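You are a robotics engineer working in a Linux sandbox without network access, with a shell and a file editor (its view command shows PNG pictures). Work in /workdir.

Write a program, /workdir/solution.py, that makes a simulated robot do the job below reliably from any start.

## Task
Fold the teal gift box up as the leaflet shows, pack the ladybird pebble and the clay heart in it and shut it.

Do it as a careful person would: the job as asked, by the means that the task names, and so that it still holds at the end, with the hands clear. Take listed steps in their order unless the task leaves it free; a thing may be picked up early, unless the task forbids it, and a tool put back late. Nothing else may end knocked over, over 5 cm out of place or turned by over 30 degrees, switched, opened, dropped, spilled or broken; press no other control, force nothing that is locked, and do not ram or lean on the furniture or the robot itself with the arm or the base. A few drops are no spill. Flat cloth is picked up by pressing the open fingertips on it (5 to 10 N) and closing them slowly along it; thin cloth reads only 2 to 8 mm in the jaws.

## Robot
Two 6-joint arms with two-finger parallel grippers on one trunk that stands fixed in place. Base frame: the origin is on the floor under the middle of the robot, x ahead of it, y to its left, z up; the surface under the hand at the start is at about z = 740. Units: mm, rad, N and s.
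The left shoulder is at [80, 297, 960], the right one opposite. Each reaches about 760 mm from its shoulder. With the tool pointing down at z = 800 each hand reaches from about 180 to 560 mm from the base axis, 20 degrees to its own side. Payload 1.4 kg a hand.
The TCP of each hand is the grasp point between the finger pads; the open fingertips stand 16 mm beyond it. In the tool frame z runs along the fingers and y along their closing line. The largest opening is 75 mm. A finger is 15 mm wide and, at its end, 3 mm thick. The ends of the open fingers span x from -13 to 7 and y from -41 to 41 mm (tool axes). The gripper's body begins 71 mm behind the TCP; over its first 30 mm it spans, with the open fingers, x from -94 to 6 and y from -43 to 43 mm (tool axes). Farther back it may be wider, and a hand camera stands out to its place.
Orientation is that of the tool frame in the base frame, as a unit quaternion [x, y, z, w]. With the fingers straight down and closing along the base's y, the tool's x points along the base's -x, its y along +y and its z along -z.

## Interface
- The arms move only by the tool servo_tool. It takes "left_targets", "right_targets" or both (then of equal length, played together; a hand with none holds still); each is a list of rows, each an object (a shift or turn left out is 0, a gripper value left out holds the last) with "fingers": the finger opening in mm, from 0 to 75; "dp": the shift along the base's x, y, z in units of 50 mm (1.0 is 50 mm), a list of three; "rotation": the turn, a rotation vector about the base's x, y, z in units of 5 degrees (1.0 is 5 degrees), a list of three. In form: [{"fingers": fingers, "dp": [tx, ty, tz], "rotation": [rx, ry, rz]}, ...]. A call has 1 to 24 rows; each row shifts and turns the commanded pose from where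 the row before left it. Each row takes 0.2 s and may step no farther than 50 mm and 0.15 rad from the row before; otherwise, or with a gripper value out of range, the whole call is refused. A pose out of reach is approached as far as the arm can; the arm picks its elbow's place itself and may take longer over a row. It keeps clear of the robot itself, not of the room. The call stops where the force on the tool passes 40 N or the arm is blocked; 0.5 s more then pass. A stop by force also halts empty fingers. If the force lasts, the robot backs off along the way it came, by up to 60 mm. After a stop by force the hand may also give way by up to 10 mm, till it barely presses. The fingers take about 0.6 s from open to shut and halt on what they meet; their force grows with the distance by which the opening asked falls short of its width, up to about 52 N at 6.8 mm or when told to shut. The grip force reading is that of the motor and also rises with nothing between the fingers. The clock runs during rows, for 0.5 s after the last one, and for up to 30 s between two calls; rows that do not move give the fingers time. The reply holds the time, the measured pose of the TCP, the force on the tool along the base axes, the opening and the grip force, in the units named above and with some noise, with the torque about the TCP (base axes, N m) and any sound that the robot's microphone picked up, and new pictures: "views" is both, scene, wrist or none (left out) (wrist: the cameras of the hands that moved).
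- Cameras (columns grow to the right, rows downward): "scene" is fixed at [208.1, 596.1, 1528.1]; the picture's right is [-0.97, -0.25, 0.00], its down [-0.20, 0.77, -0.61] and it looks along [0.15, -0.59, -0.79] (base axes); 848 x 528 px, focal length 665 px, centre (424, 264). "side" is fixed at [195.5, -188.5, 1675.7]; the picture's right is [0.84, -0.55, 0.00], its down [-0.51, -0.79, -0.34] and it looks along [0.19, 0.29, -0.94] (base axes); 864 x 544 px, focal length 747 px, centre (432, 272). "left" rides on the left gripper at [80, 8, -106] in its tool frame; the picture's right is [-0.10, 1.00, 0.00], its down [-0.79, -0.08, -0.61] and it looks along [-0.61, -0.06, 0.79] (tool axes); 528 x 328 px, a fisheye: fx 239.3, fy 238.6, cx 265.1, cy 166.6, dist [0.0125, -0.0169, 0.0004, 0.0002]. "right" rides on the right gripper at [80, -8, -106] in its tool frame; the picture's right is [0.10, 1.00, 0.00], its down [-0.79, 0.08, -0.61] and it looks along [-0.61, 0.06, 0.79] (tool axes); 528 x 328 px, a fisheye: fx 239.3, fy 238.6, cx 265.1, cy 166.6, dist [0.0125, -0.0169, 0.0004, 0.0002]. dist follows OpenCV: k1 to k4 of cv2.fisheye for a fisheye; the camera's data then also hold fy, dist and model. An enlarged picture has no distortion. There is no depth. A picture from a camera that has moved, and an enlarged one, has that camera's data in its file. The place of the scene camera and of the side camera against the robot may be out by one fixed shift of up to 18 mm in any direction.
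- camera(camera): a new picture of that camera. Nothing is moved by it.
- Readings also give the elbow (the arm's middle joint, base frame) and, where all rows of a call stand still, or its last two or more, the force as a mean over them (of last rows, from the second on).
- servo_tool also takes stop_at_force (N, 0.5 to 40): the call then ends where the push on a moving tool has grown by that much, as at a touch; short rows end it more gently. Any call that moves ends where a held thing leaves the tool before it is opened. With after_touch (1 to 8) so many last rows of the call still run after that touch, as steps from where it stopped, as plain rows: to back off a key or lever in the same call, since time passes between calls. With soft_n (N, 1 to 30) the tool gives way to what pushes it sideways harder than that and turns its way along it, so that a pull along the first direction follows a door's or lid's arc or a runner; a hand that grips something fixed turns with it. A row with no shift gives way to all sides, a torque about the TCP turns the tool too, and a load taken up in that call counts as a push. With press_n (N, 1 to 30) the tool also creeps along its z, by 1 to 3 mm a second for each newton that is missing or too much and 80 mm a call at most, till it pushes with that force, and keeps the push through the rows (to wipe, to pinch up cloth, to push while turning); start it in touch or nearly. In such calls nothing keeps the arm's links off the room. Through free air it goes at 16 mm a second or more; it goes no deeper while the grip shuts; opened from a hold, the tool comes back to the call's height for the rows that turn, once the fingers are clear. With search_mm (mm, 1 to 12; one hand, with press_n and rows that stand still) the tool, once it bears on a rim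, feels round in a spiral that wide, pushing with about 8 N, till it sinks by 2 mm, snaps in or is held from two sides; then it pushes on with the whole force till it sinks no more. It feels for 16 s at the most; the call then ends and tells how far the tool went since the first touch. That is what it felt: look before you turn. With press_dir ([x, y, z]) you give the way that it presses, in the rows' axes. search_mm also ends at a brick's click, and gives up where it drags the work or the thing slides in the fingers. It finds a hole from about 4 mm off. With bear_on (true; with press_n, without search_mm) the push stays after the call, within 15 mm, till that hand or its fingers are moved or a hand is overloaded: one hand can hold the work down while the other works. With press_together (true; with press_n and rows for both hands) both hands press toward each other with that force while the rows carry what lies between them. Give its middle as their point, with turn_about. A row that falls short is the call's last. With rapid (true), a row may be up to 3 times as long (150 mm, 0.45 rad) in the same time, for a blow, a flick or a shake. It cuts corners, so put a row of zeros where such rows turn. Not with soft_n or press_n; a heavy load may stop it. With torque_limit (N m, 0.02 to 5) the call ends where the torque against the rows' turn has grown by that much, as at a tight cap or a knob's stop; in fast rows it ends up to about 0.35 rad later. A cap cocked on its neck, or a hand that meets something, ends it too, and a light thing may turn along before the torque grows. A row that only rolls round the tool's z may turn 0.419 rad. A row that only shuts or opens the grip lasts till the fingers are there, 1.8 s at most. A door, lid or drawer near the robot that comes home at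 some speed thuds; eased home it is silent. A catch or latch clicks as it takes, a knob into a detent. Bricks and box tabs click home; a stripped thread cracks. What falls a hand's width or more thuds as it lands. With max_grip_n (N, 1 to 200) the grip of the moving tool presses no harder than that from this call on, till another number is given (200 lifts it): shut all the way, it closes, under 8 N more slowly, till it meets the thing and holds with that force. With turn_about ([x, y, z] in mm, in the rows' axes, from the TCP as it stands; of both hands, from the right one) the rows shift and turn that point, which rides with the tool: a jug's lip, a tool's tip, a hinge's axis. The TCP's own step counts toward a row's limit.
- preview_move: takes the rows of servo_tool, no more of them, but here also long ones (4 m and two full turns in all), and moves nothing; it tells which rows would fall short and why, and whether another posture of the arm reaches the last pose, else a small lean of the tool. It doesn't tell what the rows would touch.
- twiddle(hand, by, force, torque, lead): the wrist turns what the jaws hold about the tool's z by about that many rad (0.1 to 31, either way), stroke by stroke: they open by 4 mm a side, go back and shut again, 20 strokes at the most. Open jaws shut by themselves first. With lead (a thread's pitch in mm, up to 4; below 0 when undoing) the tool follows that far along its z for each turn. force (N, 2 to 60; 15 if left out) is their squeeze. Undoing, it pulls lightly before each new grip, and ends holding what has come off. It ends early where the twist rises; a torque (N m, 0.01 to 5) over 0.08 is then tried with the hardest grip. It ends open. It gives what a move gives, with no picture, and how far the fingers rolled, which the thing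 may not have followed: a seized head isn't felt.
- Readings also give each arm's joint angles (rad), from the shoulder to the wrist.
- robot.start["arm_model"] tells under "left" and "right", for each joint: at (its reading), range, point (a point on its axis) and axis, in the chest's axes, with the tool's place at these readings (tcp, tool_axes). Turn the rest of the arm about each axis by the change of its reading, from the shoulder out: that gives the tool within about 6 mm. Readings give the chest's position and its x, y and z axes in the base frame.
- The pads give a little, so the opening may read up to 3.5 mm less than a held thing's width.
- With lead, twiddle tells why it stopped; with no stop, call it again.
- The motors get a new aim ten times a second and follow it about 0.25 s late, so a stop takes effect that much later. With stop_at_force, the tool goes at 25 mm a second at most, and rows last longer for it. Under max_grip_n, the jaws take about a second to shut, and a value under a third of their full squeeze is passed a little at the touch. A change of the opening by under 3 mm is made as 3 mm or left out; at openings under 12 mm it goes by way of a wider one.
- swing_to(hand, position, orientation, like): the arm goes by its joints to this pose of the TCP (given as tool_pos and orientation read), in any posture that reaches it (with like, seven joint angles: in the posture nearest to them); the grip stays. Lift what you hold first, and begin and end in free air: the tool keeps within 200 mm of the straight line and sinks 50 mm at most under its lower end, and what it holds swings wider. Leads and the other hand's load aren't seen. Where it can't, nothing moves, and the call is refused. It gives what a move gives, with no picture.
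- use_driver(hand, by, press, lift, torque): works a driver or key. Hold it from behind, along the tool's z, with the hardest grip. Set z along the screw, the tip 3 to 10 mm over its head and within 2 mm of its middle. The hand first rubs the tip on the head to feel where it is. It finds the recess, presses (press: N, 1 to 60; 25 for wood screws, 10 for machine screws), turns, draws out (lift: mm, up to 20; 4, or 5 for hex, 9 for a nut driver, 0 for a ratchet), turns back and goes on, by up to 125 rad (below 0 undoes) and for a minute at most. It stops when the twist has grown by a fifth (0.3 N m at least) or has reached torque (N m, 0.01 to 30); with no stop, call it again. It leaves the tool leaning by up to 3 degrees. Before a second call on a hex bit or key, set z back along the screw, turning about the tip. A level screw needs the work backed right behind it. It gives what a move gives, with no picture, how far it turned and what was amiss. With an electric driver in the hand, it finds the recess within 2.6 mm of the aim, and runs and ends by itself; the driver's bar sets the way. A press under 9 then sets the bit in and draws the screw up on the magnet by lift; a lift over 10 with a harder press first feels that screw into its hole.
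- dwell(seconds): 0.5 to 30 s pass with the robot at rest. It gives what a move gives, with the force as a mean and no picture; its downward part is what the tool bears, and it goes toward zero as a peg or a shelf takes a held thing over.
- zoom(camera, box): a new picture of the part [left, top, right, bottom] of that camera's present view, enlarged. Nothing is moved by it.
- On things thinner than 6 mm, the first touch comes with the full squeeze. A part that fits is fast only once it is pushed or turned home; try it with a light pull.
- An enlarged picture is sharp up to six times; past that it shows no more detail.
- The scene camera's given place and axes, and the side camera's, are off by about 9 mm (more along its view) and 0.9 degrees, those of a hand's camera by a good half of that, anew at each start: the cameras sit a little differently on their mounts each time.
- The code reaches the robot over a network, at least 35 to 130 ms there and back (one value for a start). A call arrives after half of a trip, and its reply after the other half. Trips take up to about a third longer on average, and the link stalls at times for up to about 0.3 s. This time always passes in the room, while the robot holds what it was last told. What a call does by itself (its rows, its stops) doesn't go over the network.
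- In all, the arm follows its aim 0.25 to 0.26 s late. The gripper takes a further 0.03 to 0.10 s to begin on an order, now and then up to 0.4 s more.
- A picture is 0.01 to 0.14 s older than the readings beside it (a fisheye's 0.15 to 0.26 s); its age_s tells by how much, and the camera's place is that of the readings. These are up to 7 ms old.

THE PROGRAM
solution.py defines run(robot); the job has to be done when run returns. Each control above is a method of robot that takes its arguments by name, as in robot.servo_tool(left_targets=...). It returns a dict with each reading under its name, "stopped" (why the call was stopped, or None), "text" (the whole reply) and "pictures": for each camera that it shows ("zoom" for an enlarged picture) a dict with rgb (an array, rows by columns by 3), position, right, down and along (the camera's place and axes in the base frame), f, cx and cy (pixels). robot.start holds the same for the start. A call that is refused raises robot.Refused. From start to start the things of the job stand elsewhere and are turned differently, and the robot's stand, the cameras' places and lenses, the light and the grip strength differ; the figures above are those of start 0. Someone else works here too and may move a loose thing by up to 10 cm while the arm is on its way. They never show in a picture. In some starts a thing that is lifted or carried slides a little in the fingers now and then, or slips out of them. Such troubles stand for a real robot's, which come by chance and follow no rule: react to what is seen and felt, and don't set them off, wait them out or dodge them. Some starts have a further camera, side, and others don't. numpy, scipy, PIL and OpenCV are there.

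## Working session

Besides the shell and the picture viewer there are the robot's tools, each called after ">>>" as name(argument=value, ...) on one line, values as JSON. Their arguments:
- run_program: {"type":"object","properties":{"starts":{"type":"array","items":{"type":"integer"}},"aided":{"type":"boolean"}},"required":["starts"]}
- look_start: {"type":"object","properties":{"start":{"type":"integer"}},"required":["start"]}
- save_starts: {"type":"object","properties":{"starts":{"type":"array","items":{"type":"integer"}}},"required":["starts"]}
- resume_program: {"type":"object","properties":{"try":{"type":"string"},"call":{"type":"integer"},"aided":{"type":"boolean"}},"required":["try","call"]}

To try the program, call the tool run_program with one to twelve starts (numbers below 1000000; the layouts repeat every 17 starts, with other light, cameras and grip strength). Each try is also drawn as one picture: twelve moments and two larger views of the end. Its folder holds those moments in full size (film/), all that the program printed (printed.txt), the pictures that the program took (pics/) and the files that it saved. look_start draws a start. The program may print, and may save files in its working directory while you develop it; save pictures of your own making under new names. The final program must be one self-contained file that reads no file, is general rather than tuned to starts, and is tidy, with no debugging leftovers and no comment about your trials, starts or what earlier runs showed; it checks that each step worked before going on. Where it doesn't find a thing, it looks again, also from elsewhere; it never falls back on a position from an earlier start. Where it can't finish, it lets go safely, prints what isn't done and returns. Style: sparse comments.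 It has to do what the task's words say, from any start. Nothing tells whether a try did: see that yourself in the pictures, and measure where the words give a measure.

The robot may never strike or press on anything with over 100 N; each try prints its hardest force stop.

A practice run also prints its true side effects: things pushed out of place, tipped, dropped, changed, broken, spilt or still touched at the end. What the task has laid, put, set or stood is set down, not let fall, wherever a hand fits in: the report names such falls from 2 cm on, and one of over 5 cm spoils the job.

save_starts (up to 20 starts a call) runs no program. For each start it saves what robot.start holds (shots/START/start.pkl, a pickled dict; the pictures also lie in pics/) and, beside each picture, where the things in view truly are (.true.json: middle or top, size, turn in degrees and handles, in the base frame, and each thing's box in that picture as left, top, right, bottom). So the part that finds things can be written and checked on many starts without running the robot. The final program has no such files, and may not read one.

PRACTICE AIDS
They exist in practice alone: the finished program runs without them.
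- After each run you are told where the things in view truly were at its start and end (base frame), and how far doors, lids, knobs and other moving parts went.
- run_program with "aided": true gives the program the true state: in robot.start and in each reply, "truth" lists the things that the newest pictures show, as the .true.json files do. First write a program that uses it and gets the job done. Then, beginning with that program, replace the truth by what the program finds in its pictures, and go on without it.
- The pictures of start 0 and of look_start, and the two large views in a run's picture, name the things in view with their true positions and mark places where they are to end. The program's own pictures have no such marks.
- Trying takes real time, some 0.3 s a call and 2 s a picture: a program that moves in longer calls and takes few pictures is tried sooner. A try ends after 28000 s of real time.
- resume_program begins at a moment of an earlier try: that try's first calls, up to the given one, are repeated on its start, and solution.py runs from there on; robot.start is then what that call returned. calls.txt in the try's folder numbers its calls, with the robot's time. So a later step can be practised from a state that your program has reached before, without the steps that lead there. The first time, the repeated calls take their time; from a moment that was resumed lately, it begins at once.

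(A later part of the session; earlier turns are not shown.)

```bash
cd /workdir && cat src/a_arm.py src/b_box.py; cat dev/dbg.py; cat sm.py; ls dev
```

```text
import re
from contextlib import suppress
from functools import cache, cached_property
from itertools import product

import cv2
import numpy as np
from scipy import ndimage as ndi
from scipy.optimize import least_squares
from scipy.spatial import KDTree
from scipy.spatial.transform import Rotation

NAME = {-1: "left", 1: "right"}
TABLE = 740.0
TIP = np.array([1.0, 0.0, 16.0])
STIFFNESS = np.array([80.0, 80.0, 80.0, 10.0, 10.0, 10.0])
FRICTION = np.radians([0.2, 0.36, 0.44, 0.36, 0.24, 0.28])
BACKLASH = np.radians([0.12, 0.04, 0, 0, 0.04, 0.05])
SAG = np.radians([0, 0.05, 0.02, 0.45, 0.5, 0])
WEIGHTS = np.triu(np.ones((6, 6))) * np.array([0, 1.47, 0.98, 0.47, 0.4, 0.6]) * 9.81e-3

# Balls (x, y, z, radius) that cover a finger, the rest of the hand and a carried thing, from the fingertips.
FINGER = np.array([(0, 0, -5, 5), (-6, 0, -17, 9), (-3, 0, -33, 9), (-23, 0, -33, 10), (-9, 3, -55, 15), (-36, 3, -55, 16), (-12, 9, -76, 19), (-48, 8, -76, 21)])
PALM = np.array([(x, y, -102, 21) for x in (-13, -45, -77) for y in (-27, 0, 27)] + [(-45, 0, -138, 35), (-45, 0, -178, 40), (22, 0, -115, 12), (48, 0, -122, 14), (88, 0, -132, 32)])
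CARGO = np.array([(0, 0, -5, 22)])

inv, norm = np.linalg.inv, np.linalg.norm


class Trouble(Exception):
    pass


def cos(deg):
    return np.cos(np.radians(deg))


def sin(deg):
    return np.sin(np.radians(deg))


def rot(v):
    return cv2.Rodrigues(np.asarray(v, float))[0]


def rotvec(R):
    return Rotation.from_matrix(R).as_rotvec()


def unit(v):
    v = np.asarray(v, float)
    return v / (norm(v, axis=-1, keepdims=True) + 1e-12)


def wrap(deg):
    return (deg + 180) % 360 - 180


def steps(a, b, size):
    return np.linspace(a, b, int(np.ceil(abs(b - a) / size)) + 1)


def frame(p=(0, 0, 0), R=np.eye(3)):
    T = np.eye(4)
    T[:3, :3], T[:3, 3] = R, p
    return T


def twist(x):
    return frame(x[:3], rot(x[3:6]))


def on_table(x, y, yaw):
    return frame([x, y, TABLE], rot([0, 0, np.radians(yaw)]))


def turn_about(point, axis, deg):
    R = rot(np.radians(deg) * np.asarray(axis))
    return frame(point - R @ point, R)


def apply(T, P):
    return np.asarray(P, float) @ T[:3, :3].T + T[:3, 3]


def blend(A, B, s):
    return frame(A[:3, 3] + s * (B - A)[:3, 3], rot(s * rotvec(B[:3, :3] @ A[:3, :3].T)) @ A[:3, :3])


def tool(point, wrist, camera, side=1):
    """Fingertips at point, with the wrist and the camera that way from them; side -1 mirrors all in x."""
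    mirror = np.array([side, 1.0, 1.0])
    z, x = -unit(wrist * mirror), camera * mirror
    x = unit(x - z * (z @ x))
    return frame(point * mirror, np.c_[x, np.cross(z, x), z])


def shifted(T, *by):
    return frame(by) @ T


def backed(T, by):
    return T @ frame([0, 0, -by])


def camera_pose(picture):
    return frame(picture["position"], rot(rotvec(np.c_[picture["right"], picture["down"], picture["along"]])))


class Arm:
    """Kinematics of one arm, as its motors read it and as it truly stands."""

    KEEP = [0, 1, 3, 4, 5, 6]

    def __init__(self, name, start):
        model, chest = start["arm_model"][name], np.array(start["chest position"])
        self.name = name
        self.at, self.range, point, axis = (np.array(model[k])[self.KEEP] for k in ("at", "range", "point", "axis"))
        self.point, self.axis = point + chest, unit(axis)
        self.tcp = frame(model["tcp"] + chest, rot(rotvec(np.array(model["tool_axes"]).T)))
        self.errors = np.zeros(18)  # joint offsets, arm's foot, camera's mount
        self.read(start)
        self.settle()
        self.mount = inv(self.reading) @ camera_pose(start["pictures"][name])

    def read(self, reply):
        get = lambda key: np.array(reply[f"{self.name}_{key}"])
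        self.reading = frame(get("tool_pos"), Rotation.from_quat(get("orientation")).as_matrix())
        self.q = self.solve(self.reading, get("joint angles")[self.KEEP], self.nominal)[0]
        self.opening = float(get("opening"))

    def settle(self):
        self.command, self.aim_q, self.load, self.lead = self.reading, self.q, np.zeros(6), np.zeros(6)

    def nominal(self, q):
        R, t = np.eye(3), np.zeros(3)
        points, axes = np.empty((6, 3)), np.empty((6, 3))
        for j, (p, a) in enumerate(zip(self.point, self.axis)):
            points[j], axes[j] = R @ p + t, R @ a
            R = R @ rot(a * (q[j] - self.at[j]))
            t = points[j] - R @ p
        return frame(t, R) @ self.tcp, points, axes

    def true(self, q):
        T, points, axes = self.nominal(q)
        centres = np.array([points[0], points[1:3].mean(0), points[2:4].mean(0), *points[4:], apply(T, [-44, 0, -95])])
        lever = WEIGHTS @ centres - WEIGHTS.sum(1)[:, None] * points
        torque = axes[:, 1] * lever[:, 0] - axes[:, 0] * lever[:, 1]
        T, points, axes = self.nominal(q + self.errors[:6] + SAG * torque)
        foot = frame(self.point[0]) @ twist(self.errors[6:12]) @ frame(-self.point[0])
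        return foot @ T @ frame(TIP), apply(foot, points), axes @ foot[:3, :3].T

    def camera(self, q):
        return self.true(q)[0] @ frame(-TIP) @ self.mount @ twist(self.errors[12:])

    def solve(self, goal, q, model):
        for _ in range(30):
            T, points, axes = model(q)
            miss = np.r_[goal[:3, 3] - T[:3, 3], 200 * rotvec(goal[:3, :3] @ T[:3, :3].T)]
            if norm(miss) < 0.03:
                break
            J = np.c_[np.cross(axes, T[:3, 3] - points), 200 * axes]
            step = np.linalg.solve(J @ J.T + (20 + miss @ miss / 4) * np.eye(6), J @ miss)
            q = np.clip(q + step * min(1, 0.5 / np.abs(step).max()), *self.range.T)
        return q, norm(miss)

    def posture(self, goal):
        """Joint angles for goal, or None if the arm can't take it with room to spare."""
        out = apply(goal, [-45, 0, -182]) - self.point[0]
        q, miss = self.solve(goal, np.array([-np.arctan2(out[1], out[0]), 0.8, 1.5, 0.8, 1.57, 0]), self.true)
        spare = min(*(q - self.range[:, 0]), *(self.range[:, 1] - q))
        bulk = apply(goal, [[88, 0, -132], [-45, 0, -110], [-45, 0, -182]])
        near_trunk = (bulk[:, 0] < [203, 240, 230]) & (bulk[:, 2] < 950)
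        cramped = near_trunk.any() or norm((bulk[0] - self.point[0])[:2]) < 120
        return q if miss < 1 and spare > 0.08 and q[2] > 0.55 and not cramped else None

    def balls(self, q, opening, carrying=False):
        T, points, axes = self.true(q)
        finger = FINGER + (0, opening / 2, 0, 0)
        hand = np.r_[finger, finger * (1, -1, 1, 1), PALM, CARGO[:carrying]]
        links = [apply(T, [-45, 0, -182]) + 68 * axes[4], *np.linspace(points[3], points[2], 5)]
        return np.c_[np.r_[apply(T, hand[:, :3]), links], np.r_[hand[:, 3], [40] * 6]]

    @property
    def pose(self):
        return self.true(self.q)[0]

    @property
    def aim(self):
        return self.true(self.aim_q)[0]

    @property
    def torque(self):
        T, points, axes = self.true(self.aim_q)
        return np.c_[np.cross(axes, T[:3, 3] - points), axes] @ self.load / 1000

    @property
    def links(self):
        return self.q - BACKLASH * self.lead / FRICTION - 1.35 * SAG * self.torque

    def target(self, goal, load):
        """The command that brings the tips to goal and has the soft joints push there with load."""
        q = self.solve(goal, self.aim_q, self.true)[0]
        self.lead = np.clip(self.lead + 1.6 * (q - self.aim_q), -FRICTION, FRICTION)
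        self.aim_q, self.load = q, load
        return self.nominal(q + self.lead + self.torque * (1 / STIFFNESS + SAG))[0]

    def row(self, target, opening):
        old, new = self.command, self.command if target is None else target
        shift, turn = (new - old)[:3, 3], rotvec(new[:3, :3] @ old[:3, :3].T)
        part = 1 / max(1, norm(shift) / 49, norm(turn) / 0.148)
        self.command = blend(old, new, part)
        row = {"dp": (part * shift / 50).tolist(), "rotation": (part * np.degrees(turn) / 5).tolist()}
        return row if opening is None else dict(row, fingers=float(opening))


CARD = 3.0
PIVOT = np.array([0.0, 37, 0])  # the flat blank needs least room to turn about this point
CORNER = [(47.5 + 20 * cos(a), 241 + 20 * sin(a)) for a in (0, 30, 60, 90)]

# The flat blank, x along its length and y toward the lid. name: parent, hinge point, way out from it, outline.
MIDDLE = {
    "base": (None, (0, 0), (0, 1), [(83, -49), (83, 49)]),
    "front": ("base", (0, -49), (0, -1), [(80, -110), (80, -49)]),
    "back": ("base", (0, 49), (0, 1), [(80, 49), (80, 110)]),
    "lid": ("back", (0, 110), (0, 1), [(72.3, 110), (72.3, 204.3)]),
    "tuck": ("lid", (0, 204.3), (0, 1), [(67.5, 204.3), *CORNER]),
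}
PAIRED = {
    "front ear": ("front", (80, 0), (1, 0), [(80, -108.3), (100, -106.5), (125, -91.5), (125, -52.5), (80, -52.5)]),
    "back ear": ("back", (80, 0), (1, 0), [(80, 52.5), (125, 52.5), (125, 91.5), (100, 106.5), (80, 108.3)]),
    "wing": ("lid", (72.3, 0), (1, 0), [(72.3, 112.5), (92, 119.5), (101, 126), (113, 138), (124.3, 153), (124.3, 181), (72.3, 199.6)]),
    "outer": ("base", (83, 0), (1, 0), [(83, -50.6), (144.2, -50.6), (144.2, 50.6), (83, 50.6)]),
    "top": ("outer", (144.2, 0), (1, 0), [(144.2, -46.5), (151, -46.3), (151, 46.3), (144.2, 46.5)]),
    "inner": ("top", (151, 0), (1, 0), [(151, -46.3), (210.7, -43.8), (210.7, 43.8), (151, 46.3)]),
}


class Panel:
    def __init__(self, parent, hinge, out, outline):
        self.parent, self.outline = parent, np.array(outline, float)
        self.hinge, self.out = np.array([*hinge, CARD / 2]), np.array([*out, 0.0])
        self.axis = np.cross(self.out, [0, 0, 1])
        self.normals = unit(np.roll(self.outline, -1, 0) - self.outline)[:, ::-1] * (1, -1)

    def finish(self, children):
        """Sets up the solid's bounding planes, which of them are teal, and points along its edges."""
        middles = (self.outline + np.roll(self.outline, -1, 0)) / 2
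        creases = np.any([np.abs((middles - p.hinge[:2]) @ p.out[:2]) < 0.1 for p in (self, *children)], 0)
        sides = np.c_[self.normals, np.zeros(len(middles)), -np.sum(self.normals * middles, 1)]
        self.planes, self.teal = np.r_[sides, [(0, 0, 1, -CARD), (0, 0, -1, 0)]], np.r_[creases, True, True]
        self.corners = np.c_[self.outline, np.full(len(middles), CARD / 2)]
        self.middle = self.corners.mean(0)
        self.radius = norm(self.corners - self.middle, axis=1).max() + 1
        edges = zip(self.outline, np.roll(self.outline, -1, 0) - self.outline, self.normals)
        self.rim = np.array([(*a + s * unit(d), z, *n, 0) for a, d, n in edges for s in np.arange(2, norm(d) - 1, 4) for z in (0, CARD)])
        grid = np.array(list(product(range(-200, 201, 16), range(-104, 261, 16), [CARD / 2])))
        self.dots = grid[self.beyond(grid) < 0]

    def beyond(self, P):
        return (P[..., :2] @ self.normals.T - np.sum(self.normals * self.outline, 1)).max(-1)

    def distance(self, P):
        return np.hypot(np.maximum(self.beyond(P), 0), P[..., 2] - CARD / 2)


def make_panels():
    panels = {name: Panel(*spec[:3], spec[3] + [(-x, y) for x, y in spec[3][::-1]]) for name, spec in MIDDLE.items()}
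    for side in NAME:
        for name, (parent, hinge, _, outline) in PAIRED.items():
            parent = (parent, side) if parent in PAIRED else parent
            panels[name, side] = Panel(parent, (side * hinge[0], 0), (side, 0), [(side * x, y) for x, y in outline[::side]])
    for name, panel in panels.items():
        panel.finish([child for child in panels.values() if child.parent == name])
        panel.hinges = [name, *panels[panel.parent].hinges] if panel.parent else []
    return panels


PANELS = make_panels()
HINGES = list(PANELS)[1:]


def folded(angles, place=None):
    """For each panel, the transform from the flat blank to its folded place."""
    frames = {"base": np.eye(4) if place is None else on_table(*place)}
    for name in HINGES:
        panel = PANELS[name]
        frames[name] = frames[panel.parent] @ turn_about(panel.hinge, panel.axis, angles.get(name, 0))
    return frames


def dots(angles, place=None):
    return np.concatenate([apply(T, PANELS[name].dots) for name, T in folded(angles, place).items()])


def corners(angles, place):
    return np.concatenate([apply(T, PANELS[name].corners) for name, T in folded(angles, place).items()])


def turned(place, yaw):
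    return np.r_[apply(on_table(*place), PIVOT)[:2] - apply(on_table(0, 0, yaw), PIVOT)[:2], yaw]


def flap(side, *angles):
    return dict(zip([("outer", side), ("top", side), ("inner", side)], angles))


import pickle, builtins, traceback, zlib, base64, time, sys
np.set_printoptions(precision=1, suppress=True, linewidth=200)
_out=open('out.txt','w')
def print(*a): builtins.print(*a,file=_out,flush=True)
TN={'front wall':'front','back wall':'back','lid':'lid','tuck flap':'tuck'}
for _s,_n in NAME.items():
    for _a,_b in (('front ear','front ear'),('back ear','back ear'),('lid wing','wing'),('outer wall','outer'),('wall top','top'),('inner wall','inner')): TN[f'{_n} {_a}']=(_b,_s)
def short(k): return k if isinstance(k,str) else ''.join(w[0] for w in k[0].split())+'?RL'[k[1]]
def fmt(A): return ' '.join(f'{short(k)}={v:.0f}' for k,v in A.items() if abs(v)>1.5)
class Spy:
    def __init__(s,robot):
        s.r=robot; s.start=robot.start; s.Refused=robot.Refused; s.n=globals().get('N0',0); s.truth={}; s.log=[]; s.moved=0; s.t=0; s.note(robot.start)
    def note(s,r):
        for t in r.get('truth',[]): s.truth[t['name'].replace('teal gift box ','')]=dict(t,n=s.n)
    def fresh(s): return {k:t for k,t in s.truth.items() if t['n']>=s.moved}
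    def true_angles(s): return {TN[k]:s.fresh()[k]['now'] for k in TN if k in s.fresh()}
    def __getattr__(s,name):
        def f(**kw):
            r=getattr(s.r,name)(**kw); s.n+=1
            if 'left_tool_pos' in r: s.moved=s.n; s.t=r['time']; s.last=r
            s.note(r)
            s.log.append(dict(n=s.n,name=name,r={k:v for k,v in r.items() if k!='pictures'}))
            for l in r['text'].split('\n'):
                if not l.startswith(('left_','right_','time','chest','left joints','right joints','taken','stops so far')) and 'times; it has' not in l and l.strip(): print('  >>',s.n,l[:200])
            return r
        return f
class Debug:
    trace=0
    def go(s,side,*path,**kw):
        if not s.trace or len(path)<8: return super().go(side,*path,**kw)
        for k in range(0,len(path),s.trace):
            super().go(side,*path[k:k+s.trace],**dict(kw,views='wrist')); T,G=s.pose(side),s.aim(side); b=s.robot.truth['teal gift box']
            s.save(s.robot.last['pictures'][NAME[side]],'tr')
            print('  ',s.robot.n,k+s.trace,T[:3,3].round(),'e',(T-G)[:3,3].round(),np.degrees(rotvec(T[:3,:3]@G[:3,:3].T)).round(),'F',(s.box[:3,:3].T@s.robot.last[NAME[side]+'_wrist_force']).round(),'o',s.arms[side].opening,'g',s.robot.last[NAME[side]+'_gripper_force'],b['centre'],b['yaw'],fmt(s.robot.true_angles()))
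    def show(s,tag,*sides):
        for h in sides:
            T,G=s.pose(h),s.aim(h)
            print('   #',s.robot.n,tag,'?RL'[h],'p',T[:3,3],'err',(T-G)[:3,3],'F',s.box[:3,:3].T@s.robot.last[NAME[h]+'_wrist_force'],'o',s.arms[h].opening,'g',s.robot.last[NAME[h]+'_gripper_force'])
    def save(s,p,tag): cv2.imwrite(f'p{s.robot.n:03d}_{tag}.jpg',p['rgb'][...,::-1])
    def snap(s,tag,*cams,at=(0,20,60),w=520,quiet=False):
        for cam in cams or ('scene',):
            if cam in NAME: s.save(s.robot.camera(camera=NAME[cam])['pictures'][NAME[cam]],tag); continue
            if not hasattr(s,'_c'+cam): setattr(s,'_c'+cam,s.robot.camera(camera=cam)['pictures'][cam])
            c=getattr(s,'_c'+cam); d=apply(s.box,at)-c['position']; z=d@c['along']
            u=d@c['right']/z*c['f']+c['cx']; v=d@c['down']/z*c['f']+c['cy']; k=w/2*c['f']/z
            s.save(s.robot.zoom(camera=cam,box=[int(max(0,u-k)),int(max(0,v-k*.63)),int(min(u+k,c['rgb'].shape[1])),int(min(v+k*.63,c['rgb'].shape[0]))])['pictures']['zoom'],tag)
        b=s.robot.truth.get('teal gift box')
        if b and not quiet: print(s.robot.n,' ',tag,b['centre'],b['yaw'],b['tilt'],fmt({k:v for k,v in s.robot.true_angles().items() if abs(v-s.angles[k])>1.5}))
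    def note(s,*a): print(s.robot.n,*a)
    def mark(s,tag):
        st=dict(job={k:getattr(s,k,None) for k in ('place','angles','station','outset','G','bearing')},table=vars(s.table),items={h:i.place for h,i in s.items.items()},
                arms={h:{k:getattr(a,k) for k in ('errors','command','aim_q','load','lead','mount')} for h,a in s.arms.items()},
                start=dict(arm_model=s.robot.start['arm_model'],pictures={n:dict(s.robot.start['pictures'][n],rgb=0*s.robot.start['pictures'][n]['rgb']) for n in NAME.values()}))
        open(f'mark_{tag}.txt','w').write(f'\nSTATE={base64.b64encode(zlib.compress(pickle.dumps(st)))!r}\nN0={s.robot.n}\n'); print('MARK',tag,s.robot.n,f't={s.robot.t:.0f} cpu={time.process_time():.0f}')
    def restore(s,st):
        vars(s).update(st['job']); s.table=Table.__new__(Table); vars(s.table).update(st['table'])
        for h in NAME: vars(s.arms[h]).update(st['arms'][h]); s.items[h].place=st['items'][h]
RAW=[]; LOOKS=[]
class View(View):
    def __init__(s,picture,pose,balls):
        RAW.append((dict(picture,rgb=cv2.imencode('.jpg',picture['rgb'][...,::-1],[1,96,7,0x111111])[1]),pose,balls)); super().__init__(picture,pose,balls)
class Oracle(Debug,Job):
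    cheat=False; patience=3
    def recover(s):
        s.patience-=1
        if s.patience<0: raise KeyboardInterrupt
        super().recover()
    def mine(s,x,y,yaw):
        T=s.G@on_table(x,y,yaw); return np.array([*T[:2,3],wrap(np.degrees(np.arctan2(T[1,0],T[0,0]))+90)-90])
    def true_place(s):
        t=s.robot.fresh(); b=s.robot.truth['teal gift box']
        F=folded({**s.angles,**s.robot.true_angles()}); P=[[0,0]]; Q=[b['centre'][:2]]
        for k,n in TN.items():
            if k in t and (isinstance(n,str) or n[0] in('outer','top','inner')): P.append(apply(F[n],PANELS[n].hinge)[:2]); Q.append(t[k]['pivot'][:2])
        P,Q=np.array(P)@[1,1j],np.array(Q)@[1,1j]; z=np.sum((Q-Q.mean())*np.conj(P-P.mean()))+3000*np.exp(1j*np.radians(b['yaw'])); z/=abs(z); c=Q.mean()-z*P.mean()
        return np.array([c.real,c.imag,np.degrees(np.angle(z))] if np.abs(c+z*P-Q).max()<2 else [*b['centre'][:2],b['yaw']])
    def calibrate(s,shots):
        pickle.dump((RAW[-len(shots):],[(a.name,q) for a,q,_ in shots]),open(f'cal{s.robot.n}.pkl','wb'))
        r=super().calibrate(shots); s.snap('cal'); s.G=s.box@inv(on_table(*s.true_place())); return r
    def look(s,*guesses,**kw):
        RAW.clear(); d=dict(n=s.robot.n,place=s.place,angles=dict(s.angles),guesses=guesses,kw=kw,who=sys._getframe(1).f_code.co_name); fail=None
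        try: super().look(*guesses,**kw)
        except Trouble as e: fail=e
        s.snap(d['who'],quiet=True); P=s.mine(*s.true_place()); A=s.robot.true_angles(); tilt=s.robot.truth['teal gift box']['tilt']
        LOOKS.append(dict(d,raw=RAW[:],arms={h:dict(vars(a)) for h,a in s.arms.items()},last={k:v for k,v in s.robot.last.items() if k not in('truth','pictures')},true=(P,A,tilt),got=(s.place,dict(s.angles))))
        print(s.robot.n,d['who'],P,*[f'tilt {tilt}']*(tilt>1),fmt({k:v for k,v in A.items() if abs(v-d['angles'][k])>1.5}),'| err',(s.place-P+180)%360-180,fmt({k:s.angles[k]-v for k,v in A.items()}),f'sh {s.fit.share:.2f}','FAIL'*bool(fail),'BAD'*bool(norm((s.place-P+180)%360-180)>4 or max([abs(s.angles[k]-v) for k,v in A.items()],default=0)>8))
        if s.cheat and (fail or norm(s.place-P)>2.5 or max([abs(s.angles[k]-v) for k,v in A.items()],default=0)>4): s.place=P; s.angles={**s.angles,**A}; print('   CHEAT')
        elif fail: raise fail
    def track(s,*a):
        s.fit=super().track(*a); return s.fit
    def find(s,item):
        super().find(item); t=s.robot.truth.get(item.name)
        if t: P=s.mine(*t['centre'][:2],t['yaw']); print(s.robot.n,item.name,P,t['centre'][2],t['tilt'],'err',item.place[:2]-P[:2],round(wrap(item.place[2]-P[2])))
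def run(robot):
    spy=Spy(robot)
    try:
        st=pickle.loads(zlib.decompress(base64.b64decode(STATE))) if 'STATE' in globals() else None
        if st: spy.start=dict(spy.start,**st['start'])
        j=Oracle(spy)
        if st: j.restore(st)
        main(j)
    except Trouble as e: print('TROUBLE',e)
    except KeyboardInterrupt: print('ABORT')
    except Exception: print(traceback.format_exc())
    finally: pickle.dump(spy.log,open('log.pkl','wb')); pickle.dump(LOOKS,open('looks.pkl','wb'))
def chain(j,first='prepare',last='close'):
    names=[f.__name__ for f in j.STEPS]
    for n in names[names.index(first):names.index(last)+1]: getattr(j,n)(); j.mark(n)
def closeup(j,side,P,half,tag):
    arm,lens=j.arms[side],j.lenses[side]; m=np.clip(lens.project(apply(inv(arm.camera(arm.links)),P)),half,lens.size-half)
    j.save(j.robot.zoom(camera=arm.name,box=[int(p) for p in (*m-half,*m+half)])['pictures']['zoom'],tag)
# sm.py RUN [pattern]: compact summary
import sys,glob,re
for d in sorted(glob.glob(f'runs/{sys.argv[1]}*'),key=lambda d:int(d.split('start')[1])):
    print('==',d); L=open(d+'/out.txt').read().split('\n'); out=[]; pr=[]
    for l in L:
        m=re.match(r'   # (\d+) prise.* o ([\d.]+) g ([\d.]+)',l)
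        if m: pr.append(f'{float(m[2]):.0f}/{float(m[3]):.0f}'); continue
        if l.startswith('   #') or 'left the tool' in l or not l.strip(): continue
        if pr: l+=' {'+' '.join(pr)+'}'; pr=[]
        l=re.sub(r' (feL|beL|oL|tL|iL|feR|beR|oR|tR|iR)=(8[6-9]|9[0-4]|-?[23])\b','',l); l=re.sub(r'(\d\d)\.\d?(?=[ ,\]])',r'\1',l); l=re.sub(r' +',' ',l).replace(', 741]',']').replace(', 742]',']')
        if l.strip()=='CHEAT': 
            if out: out[-1]+=' CHEAT'
            continue
        out.append(l)
    out=[l for l in out if 'stops so far' not in l and not re.search(r' cal |MARK| carry ',l) or len(sys.argv)>2 and 'MARK' in sys.argv[2] and 'MARK' in l]
    out=[re.sub(r' sh 0\.[6-9]\d| err \[ ?-?[01]\.\d? +-?[01]\.\d? +-?0\.\d? *\]| (lid|wR|wL)=-?2\b|\(the readings.*|; the commanded.*','',l).rstrip(' |') for l in out if len(sys.argv)<3 or re.search(sys.argv[2],l)]
    for l in out[-int(sys.argv[3] if len(sys.argv)>3 else 22):]: print(l[:170])
arm.py
base0.py
base1.py
cal15.py
cal7.py
dbg.py
e1.py
e2.py
e3.py
fake.py
kin.py
track0.py
util.py
x1.py
x2.py
x3.py
```

```bash
cd /workdir && cat src/c_view.py src/d_sight.py
```

```text
THETA = np.linspace(0, 1.4, 1400)


class View:
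    """A picture, the pose of its camera, and the balls of the robot that may hide things in it."""

    def __init__(self, picture, pose, balls):
        self.pose, self.hits = pose, {}
        self.centre, self.focal = np.array([picture["cx"], picture["cy"]]), np.array([picture["f"], picture.get("fy", picture["f"])])
        self.radii = THETA * (1 + THETA[:, None] ** (2, 4, 6, 8) @ picture["dist"]) if picture.get("model") == "fisheye" else np.tan(THETA)
        self.rgb = cv2.GaussianBlur(picture["rgb"].astype(np.float32), (0, 0), 0.7)
        self.size = np.array(self.rgb.shape[1::-1])
        self.tint = self.rgb @ np.float32([-1, 0.5, 0.5])
        self.purity = self.tint / (self.rgb @ np.float32([1, 0.5, 0.5]) + 10)
        self.teal = np.clip((self.purity - 0.17) / 0.16, 0, 1)
        self.clear = self.sight(balls)

    def project(self, P):
        d = apply(inv(self.pose), P)
        r = np.hypot(d[..., 0], d[..., 1]) + 1e-9
        return d[..., :2] * (np.interp(np.arctan2(r, d[..., 2]), THETA, self.radii) / r)[..., None] * self.focal + self.centre

    def rays(self, pixels):
        d = (pixels - self.centre) / self.focal
        theta = np.interp(norm(d, axis=-1, keepdims=True), self.radii, THETA)
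        return np.concatenate([unit(d) * np.sin(theta), np.cos(theta)], -1) @ self.pose[:3, :3].T

    def ground(self, pixels, height):
        rays, origin = self.rays(pixels), self.pose[:3, 3]
        return origin[:2] + rays[..., :2] * (TABLE + height - origin[2]) / np.minimum(rays[..., 2:], -0.01)

    def sight(self, balls):
        """How far each pixel sees before it meets the robot."""
        pixels = np.stack(np.meshgrid(*(np.arange(1.5, n, 4) for n in self.size)), -1)
        rays = self.rays(pixels)
        depth = 2000.0 * (rays @ self.pose[:3, 2] > 0.52)
        for *centre, radius in balls:
            to = centre - self.pose[:3, 3]
            depth = np.where(rays @ to > np.sqrt(abs(to @ to - (radius + 3) ** 2)), np.minimum(depth, norm(to) - radius), depth)
        return cv2.resize(depth.astype(np.float32), self.size, interpolation=cv2.INTER_NEAREST)

    def shows(self, P):
        return sample(self.clear, self.project(P), 0) > norm(P - self.pose[:3, 3], axis=-1)

    def meet(self, rays, name, T):
        """Which rays meet this panel, how far off, and whether on a teal face rather than a cut edge."""
        panel, origin = PANELS[name], self.pose[:, 3]
        to = apply(T, panel.middle) - origin[:3]
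        near = np.flatnonzero(rays @ to > np.sqrt(max(to @ to - panel.radius ** 2, 0)))
        planes = panel.planes @ inv(T)
        speed = planes[:, :3] @ rays[near].T + 1e-12
        t = -(planes @ origin)[:, None] / speed
        enter = np.where(speed < 0, t, -1)
        depth = enter.max(0)
        hit = (depth > 0) & (depth < np.where(speed > 0, t, np.inf).min(0))
        return near[hit], depth[hit], panel.teal[enter[:, hit].argmax(0)]

    @cached_property
    def grid(self):
        pixels = np.random.default_rng(0).uniform(0, self.size - 1, (16000, 2))
        pixels = pixels[sample(self.clear, pixels, 0) > 500]
        return self.rays(pixels), sample(self.teal, pixels)

    def misfit(self, frames):
        """Falls with each teal pixel that the model covers and rises with each other one."""
        rays, teal = self.grid
        for name, T in frames.items():
            if name not in self.hits or (self.hits[name][0] != T).any():
                self.hits[name] = T, self.meet(rays, name, T)
        return np.sum(1 - 2 * teal[nearest(len(rays), [hit for _, hit in self.hits.values()])[1]])

    def edges(self, frames):
        """Points where the model shows a border of teal: places, panel numbers, pixels and outward normals."""
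        P = np.concatenate([apply(T, PANELS[name].rim[:, :3]) for name, T in frames.items()])
        along = np.concatenate([np.cross(PANELS[name].rim[:, 3:], (0, 0, np.sign(T[:3, 2] @ (self.pose - T)[:3, 3]))) @ T[:3, :3].T for name, T in frames.items()])
        owners = np.repeat(np.arange(len(PANELS)), [len(panel.rim) for panel in PANELS.values()])
        pixels = self.project(P)
        normals = unit(self.project(P + along) - pixels)[:, ::-1] * (1, -1)
        keep = self.shows(P)
        for inside in (True, False):
            rays = self.rays(pixels[keep] + (-1.5 if inside else 1.5) * normals[keep])
            depth, teal = nearest(len(rays), [self.meet(rays, *item) for item in frames.items()])
            behind = depth - norm(P[keep] - self.pose[:3, 3], axis=1)
            keep[keep] = (teal == inside) & (behind > -6) & ((behind < 6) | (not inside))
        return P[keep], owners[keep], pixels[keep], normals[keep]

    def border(self, pixels, normals, reach):
        """How far along each normal the teal really ends; NaN where it doesn't."""
        s = np.arange(-reach - 3, reach + 3.1, 0.5)
        lines = pixels[:, None] + s[:, None] * normals[:, None]
        tint, purity = sample(self.tint, lines), sample(self.purity, lines)
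        drop = tint[:, 3:-7] - tint[:, 7:-3]
        before, peak, after = drop[:, :-2], drop[:, 1:-1], drop[:, 2:]
        inner, outer = purity[:, :-12], np.minimum(purity[:, 9:-3], purity[:, 12:])
        score = (peak >= before) * (peak > after) * (inner > 0.22) * np.clip(peak / (tint[:, :-12].clip(0) + 8) - 0.12, 0, 0.2) * np.clip(inner - outer - 0.1, 0, 0.2)
        pick = np.arange(len(pixels)), (score / (1 + (s[6:-6] / reach) ** 2)).argmax(1)
        offsets = s[6:-6][pick[1]] + 0.25 * (before - after)[pick] / np.minimum((before + after - 2 * peak)[pick], -1e-6)
        within = (np.abs(lines[:, 6:-6][pick] - self.size / 2) < self.size / 2 - 5).all(1)
        return np.where((score[pick] > 0) & within, offsets, np.nan)


def sample(image, pixels, order=1):
    return ndi.map_coordinates(image, [pixels[..., 1], pixels[..., 0]], order=order)


def nearest(count, hits):
    depth, teal = np.full(count, np.inf), np.zeros(count, bool)
    for index, far, face in hits:
        closer = far < depth[index]
        depth[index[closer]], teal[index[closer]] = far[closer], face[closer]
    return depth, teal


def search(views, angles, place, spread, count=1):
    """The places within spread of place where the model covers most teal and least else."""
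    P, scores = dots(angles)[::3], 0
    yaws = steps(-spread[2], spread[2], min(7, spread[2] / 3))
    shifts = np.array(list(product(*(steps(-s, s, min(20, s / 5)) for s in spread[:2]), [0])))
    for view in views:
        cover = cv2.GaussianBlur((2 * view.teal - 1) * (view.clear > 500), (0, 0), 2)
        scores += np.array([sample(cover, view.project(apply(on_table(*place + (0, 0, yaw)), P) + shifts[:, None]), 0).mean(1) for yaw in yaws])
    return [place + shifts[k] + (0, 0, yaws[i]) for i, k in zip(*np.unravel_index(np.argsort(-scores, None)[:count], scores.shape))]


def descend(views, place, angles, moved, doubt):
    """Changes the place and the moved hinges one at a time till the model's teal best covers that in the views."""
    def cost(change):
        frames = folded({**angles, **{name: angles[name] + by for name, by in zip(moved, change[3:])}}, place + change[:3])
        return sum(view.misfit(frames) for view in views) + 0.4 * np.abs(change).sum()

    change = np.zeros(3 + len(moved))
    for shifts, swings in (((-8, -4, 0, 4, 8), range(-24, 25, 4)), ((-4, -2, 0, 2, 4), range(-8, 9, 2)), ((-1, 0, 1), (-2, 0, 2))):
        for k, way in enumerate(np.eye(len(change))):
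            change = min((change + way * by / (1 + (k == 2)) for by in (shifts if k < 3 else swings)), key=cost)
    return cost(change) + doubt, place + change[:3], {**angles, **{name: angles[name] + by for name, by in zip(moved, change[3:])}}


CARRIED = np.array([[hinge in panel.hinges for hinge in HINGES] for panel in PANELS.values()])


class Fit:
    """Pulls the model's edges onto the borders of teal by changing its place, its hinges and the cameras' poses."""

    def __init__(self, views, place, angles, spread, play, reaches):
        spread = np.r_[spread, np.repeat(play, 3)] + 1e-6
        x, poses = np.zeros(len(spread)), [view.pose for view in views]
        self.place, self.angles = place, angles
        for reach in reaches:
            frames = folded(self.angles, self.place)
            J, offsets, self.owners = map(np.concatenate, zip(*(self.rows(view, k, len(views), frames, reach) for k, view in enumerate(views))))
            self.matched, found = np.abs(offsets) < 1.5, np.isfinite(offsets)
            J, wanted = J[found], offsets[found] + J[found] @ x
            for scale in (1, 0.5, 0.3, 0.25):
                weights = 0.3 / (1 + ((J @ x - wanted) / (scale * reach)) ** 2) ** 2 / max(1, reach / 3) ** 2
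                self.information = (J.T * weights) @ J + np.diag(spread ** -2)
                x = np.linalg.solve(self.information, (J.T * weights) @ wanted)
            self.place, self.angles = place + x[:3], {name: angles[name] + change for name, change in zip(HINGES, x[3:])}
            for view, pose, change in zip(views, poses, x[3 + len(HINGES):].reshape(-1, 6)):
                view.pose, view.hits = pose @ twist(change), {}
        self.share = self.matched.sum() / (len(self.matched) + 1)

    @staticmethod
    def rows(view, k, count, frames, reach):
        P, owners, pixels, normals = view.edges(frames)
        gain = np.stack([np.sum((view.project(P + 0.1 * e) - pixels) * normals, 1) * 10 for e in np.eye(3)], 1)
        turning = lambda T, point, axis: np.radians(np.cross(P - apply(T, point), gain) @ (T[:3, :3] @ axis))
        hinges = np.stack([turning(frames[name], PANELS[name].hinge, PANELS[name].axis) for name in HINGES], 1) * CARRIED[owners]
        cameras, R = np.zeros((len(P), 6 * count)), view.pose[:3, :3]
        cameras[:, 6 * k:6 * k + 6] = -np.c_[gain @ R, np.cross(P - view.pose[:3, 3], gain) @ R]
        return np.c_[gain[:, :2], turning(frames["base"], (0, 0, 0), (0, 0, 1)), hinges, cameras], view.border(pixels, normals, reach), owners


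STATION = np.array([400.0, 0.0, -90.0])
FRONTWARD, OUTWARD, UP = np.array([(0.0, -1, 0), (1, 0, 0), (0, 0, 1)])
LOOKOUTS = [
    ((150, -30, 200), UP, OUTWARD), ((70, 70, 90), UP, OUTWARD), ((50, -70, 80), (0, 0.2, 1), OUTWARD),
    ((60, 0, 110), (0.5, -0.1, 1), OUTWARD), ((50, 0, 90), (0.2, -0.6, 1), OUTWARD), ((150, -40, 80), (0, -0.1, 1), FRONTWARD),
    ((80, 0, 90), (1, 0, 1), FRONTWARD), ((70, 0, 90), (1, -0.1, 1), (-1, -0.2, 0)), ((60, 20, 90), (0.6, -0.7, 1), (-0.8, -1, 0)),
    ((60, 0, 100), (0, -0.6, 1), FRONTWARD), ((100, -40, 90), (-0.4, -0.15, 1), FRONTWARD), ((230, 40, 170), (0.1, -0.1, 1), (-1, -0.6, 0)),
    ((290, -100, 220), UP, FRONTWARD),
]
ARM_SPREAD = np.repeat([0.01, 0.03, 5, 0.012, 5, 0.007], 3)


class Eyes(Hands):
    """Calibrates the arms on the flat blank and keeps track of things with the hands' cameras."""

    def __init__(self, robot):
        super().__init__(robot)
        self.place, self.items, self.table = STATION, make_items(), None
        self.lenses = {side: View(robot.start["pictures"][name], np.eye(4), []) for side, name in NAME.items()}

    @property
    def obstacles(self):
        balls = [(*item.place[:2], TABLE, 27) for item in self.items.values() if item.place is not None]
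        return np.array([(0, 0, 0, 1), *balls, *(self.table.balls if self.table else ())])

    def view(self, side, subject=None):
        """A hand's picture, enlarged on the points of subject if they take up only a part of it."""
        arm, lens, picture = self.arms[side], self.lenses[side], None
        if subject is not None:
            pixels = np.clip(lens.project(apply(inv(arm.camera(arm.links)), subject)), 0, lens.size)
            half = max(np.ptp(pixels, axis=0).max() / 2 + 14, 70)
            if half < 150:
                middle = np.clip((pixels.min(0) + pixels.max(0)) / 2, half, lens.size - half)
                picture = self.robot.zoom(camera=arm.name, box=[int(p) for p in (*middle - half, *middle + half)])["pictures"]["zoom"]
        picture = picture or self.robot.camera(camera=arm.name)["pictures"][arm.name]
        pose = arm.camera(arm.links) @ inv(arm.reading @ arm.mount) @ camera_pose(picture)
        balls = np.concatenate([a.balls(a.q, a.opening) for a in self.arms.values()])
        return View(picture, pose, balls[norm(balls[:, :3] - pose[:3, 3], axis=1) > 70])

    def visit(self, side, lookout, opening=None):
        self.swing(side, inv(self.box) @ on_table(*STATION) @ tool(*lookout, side), opening)

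    def look_around(self):
        shots = []
        for side in NAME:
            self.visit(side, LOOKOUTS[-1], 75)
        for side, lookout in product(NAME, LOOKOUTS):
            self.visit(side, lookout)
            self.wait(0.5)
            shots.append((self.arms[side], self.arms[side].links, self.view(side)))
        return shots

    def calibrate(self, shots):
        """Finds the blank and the arms' errors together; tells which share of the pictures agree with the result."""
        self.place = search([shots[k + len(LOOKOUTS) * i][2] for k in (0, 3) for i in (0, 1)], self.angles, STATION, (220, 260, 180))[0]
        rigid = np.zeros(3 + len(HINGES))
        for rough in (True, False):
            sights = []
            for arm, q, view in shots:
                place = search([view], self.angles, self.place, (45, 45, 8))[0] if rough else self.place
                fit = Fit([view], place, self.angles, rigid, (15, 0.07), (16, 12, 8, 5, 3) if rough else (8, 4, 2))
                if fit.share > 0.6 and fit.matched.sum() > 60:
                    spread = inv(fit.information[-6:, -6:]) + np.diag(np.repeat([0.4, 0.002], 3) ** 2)
                    sights.append((arm, q, inv(view.pose) @ on_table(*place), inv(np.linalg.cholesky(spread))))

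            def misses(x):
                self.arms[-1].errors, self.arms[1].errors = x[3:].reshape(2, -1) * ARM_SPREAD
                gaps = [(weights, seen @ inv(on_table(*x[:3])) @ arm.camera(q)) for arm, q, seen, weights in sights]
                r = np.concatenate([weights @ np.r_[D[:3, 3], rotvec(D[:3, :3])] for weights, D in gaps] + [[]])
                return np.r_[r / (1 + r ** 2 / 6) ** 0.3, x[3:]]

            best = least_squares(misses, np.r_[self.place, self.arms[-1].errors / ARM_SPREAD, self.arms[1].errors / ARM_SPREAD], ftol=1e-4, max_nfev=25)
            agreeing = np.sum(norm(misses(best.x)[:6 * len(sights)].reshape(-1, 6), axis=1) < 6)
            self.place = np.r_[best.x[:2], wrap(best.x[2] + 90) - 90]
            for arm, q, view in shots:
                view.pose = arm.camera(q)
            self.note("cal", len(sights), agreeing, best.fun[:6 * len(sights)].std().round(2), best.nfev, self.place)
        return agreeing / len(shots)

    def survey(self):
        shots = self.look_around()
        if self.calibrate(shots) > 0.8:
            views = [view for *_, view in shots]
            self.table = Table(views, self.place)
            for item in self.items.values():
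                self.spot(item, views)

    def track(self, views, places, guesses):
        moved = [name for name in HINGES if any(name in guess for guess in guesses)]
        found = [descend(views, place, {**self.angles, **guess}, moved, 15 * rank) for place in places for rank, guess in enumerate(guesses)]
        _, place, angles = min(found, key=lambda state: state[0])
        spread = [5, 5, 2] + [6 if name in moved else 0.3 + 1.5 * (angles[name] > 3) for name in HINGES]
        return Fit(views, place, angles, spread, [(1.5, 0.007) if arm.load.any() else (0.7, 0.003) for arm in self.arms.values()], (8, 5, 3))

    def look(self, *guesses, spread=None):
        """Measures the box anew. guesses: hinge angles that may hold by now, likeliest first; spread: how far it may have slid."""
        guesses = guesses or [{}]
        shown = ["base", "front", "back"] + [name for name, panel in PANELS.items() if any(hinge in guesses[0] for hinge in panel.hinges)]
        subject = np.concatenate([apply(folded({**self.angles, **guess}, self.place)[name], PANELS[name].corners) for guess, name in product(guesses, shown)])
        self.wait(0.5)
        for spread in (spread, (130, 130, 42)):
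            views = [self.view(side, None if spread else subject) for side in NAME]
            fit = self.track(views, search(views, {**self.angles, **guesses[0]}, self.place, spread, 3) if spread else [self.place], guesses)
            if fit.share > 0.5:
                self.place, self.angles = fit.place, fit.angles
                return
        raise Trouble("the box isn't to be made out")

    def spot(self, item, views):
        sightings = [(fit - 0.1 * (self.table.margin(place)[0] < -15), *place) for view in views for fit, *place in item.sightings(view)]
        fit, *place = max(sightings, default=[0])
        if fit > 0.8:
            item.place = np.array(place)
        return fit > 0.8

    def roomy(self, side, poses, opening):
        """Whether the arm can take all these poses with its hand and links clear of things."""
        postures = [self.arms[side].posture(T) for T in poses]
        return all(q is not None for q in postures) and self.room(side, postures, opening)[:, 2 * len(FINGER):].min() > 8

    def peer(self, item):
        """Looks down on where the item was last seen."""
        for _ in range(3):
            x, y, _ = item.place
            near = -1 if y > 0 else 1
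            for lean, side, turn in product((0, 15, 30), (near, -near), (180, 135, 90, 45)):
                toward = unit((self.arms[side].point[0] - (x, y, 0)) * (1, 1, 0))
                T = tool((x, y, TABLE), cos(lean) * UP + sin(lean) * toward, (cos(turn), -side * sin(turn), 0)) @ frame([-20, 0, -130])
                if self.roomy(side, [T], 0):
                    break
            else:
                return False
            self.swing(side, inv(self.box) @ T)
            self.wait(0.5)
            if not self.spot(item, [self.view(side)]):
                return False
            if norm(item.place[:2] - (x, y)) < 50:
                return self.spot(item, [self.view(side, apply(on_table(*item.place), item.layers[0]))])

    def find(self, item):
        if item.place is not None and self.peer(item):
            return
        views = []
        for side in NAME:
            self.visit(side, LOOKOUTS[-1], 75)
        for side, lookout in product(NAME, LOOKOUTS[:2] + LOOKOUTS[-2:]):
            with suppress(Trouble):
                self.visit(side, (np.maximum(lookout[0], (170, -100, 130)), *lookout[1:]))
                self.wait(0.5)
                views.append(self.view(side))
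        if not (self.spot(item, views) and self.peer(item)):
            raise Trouble(f"the {item.name} isn't to be seen")
```

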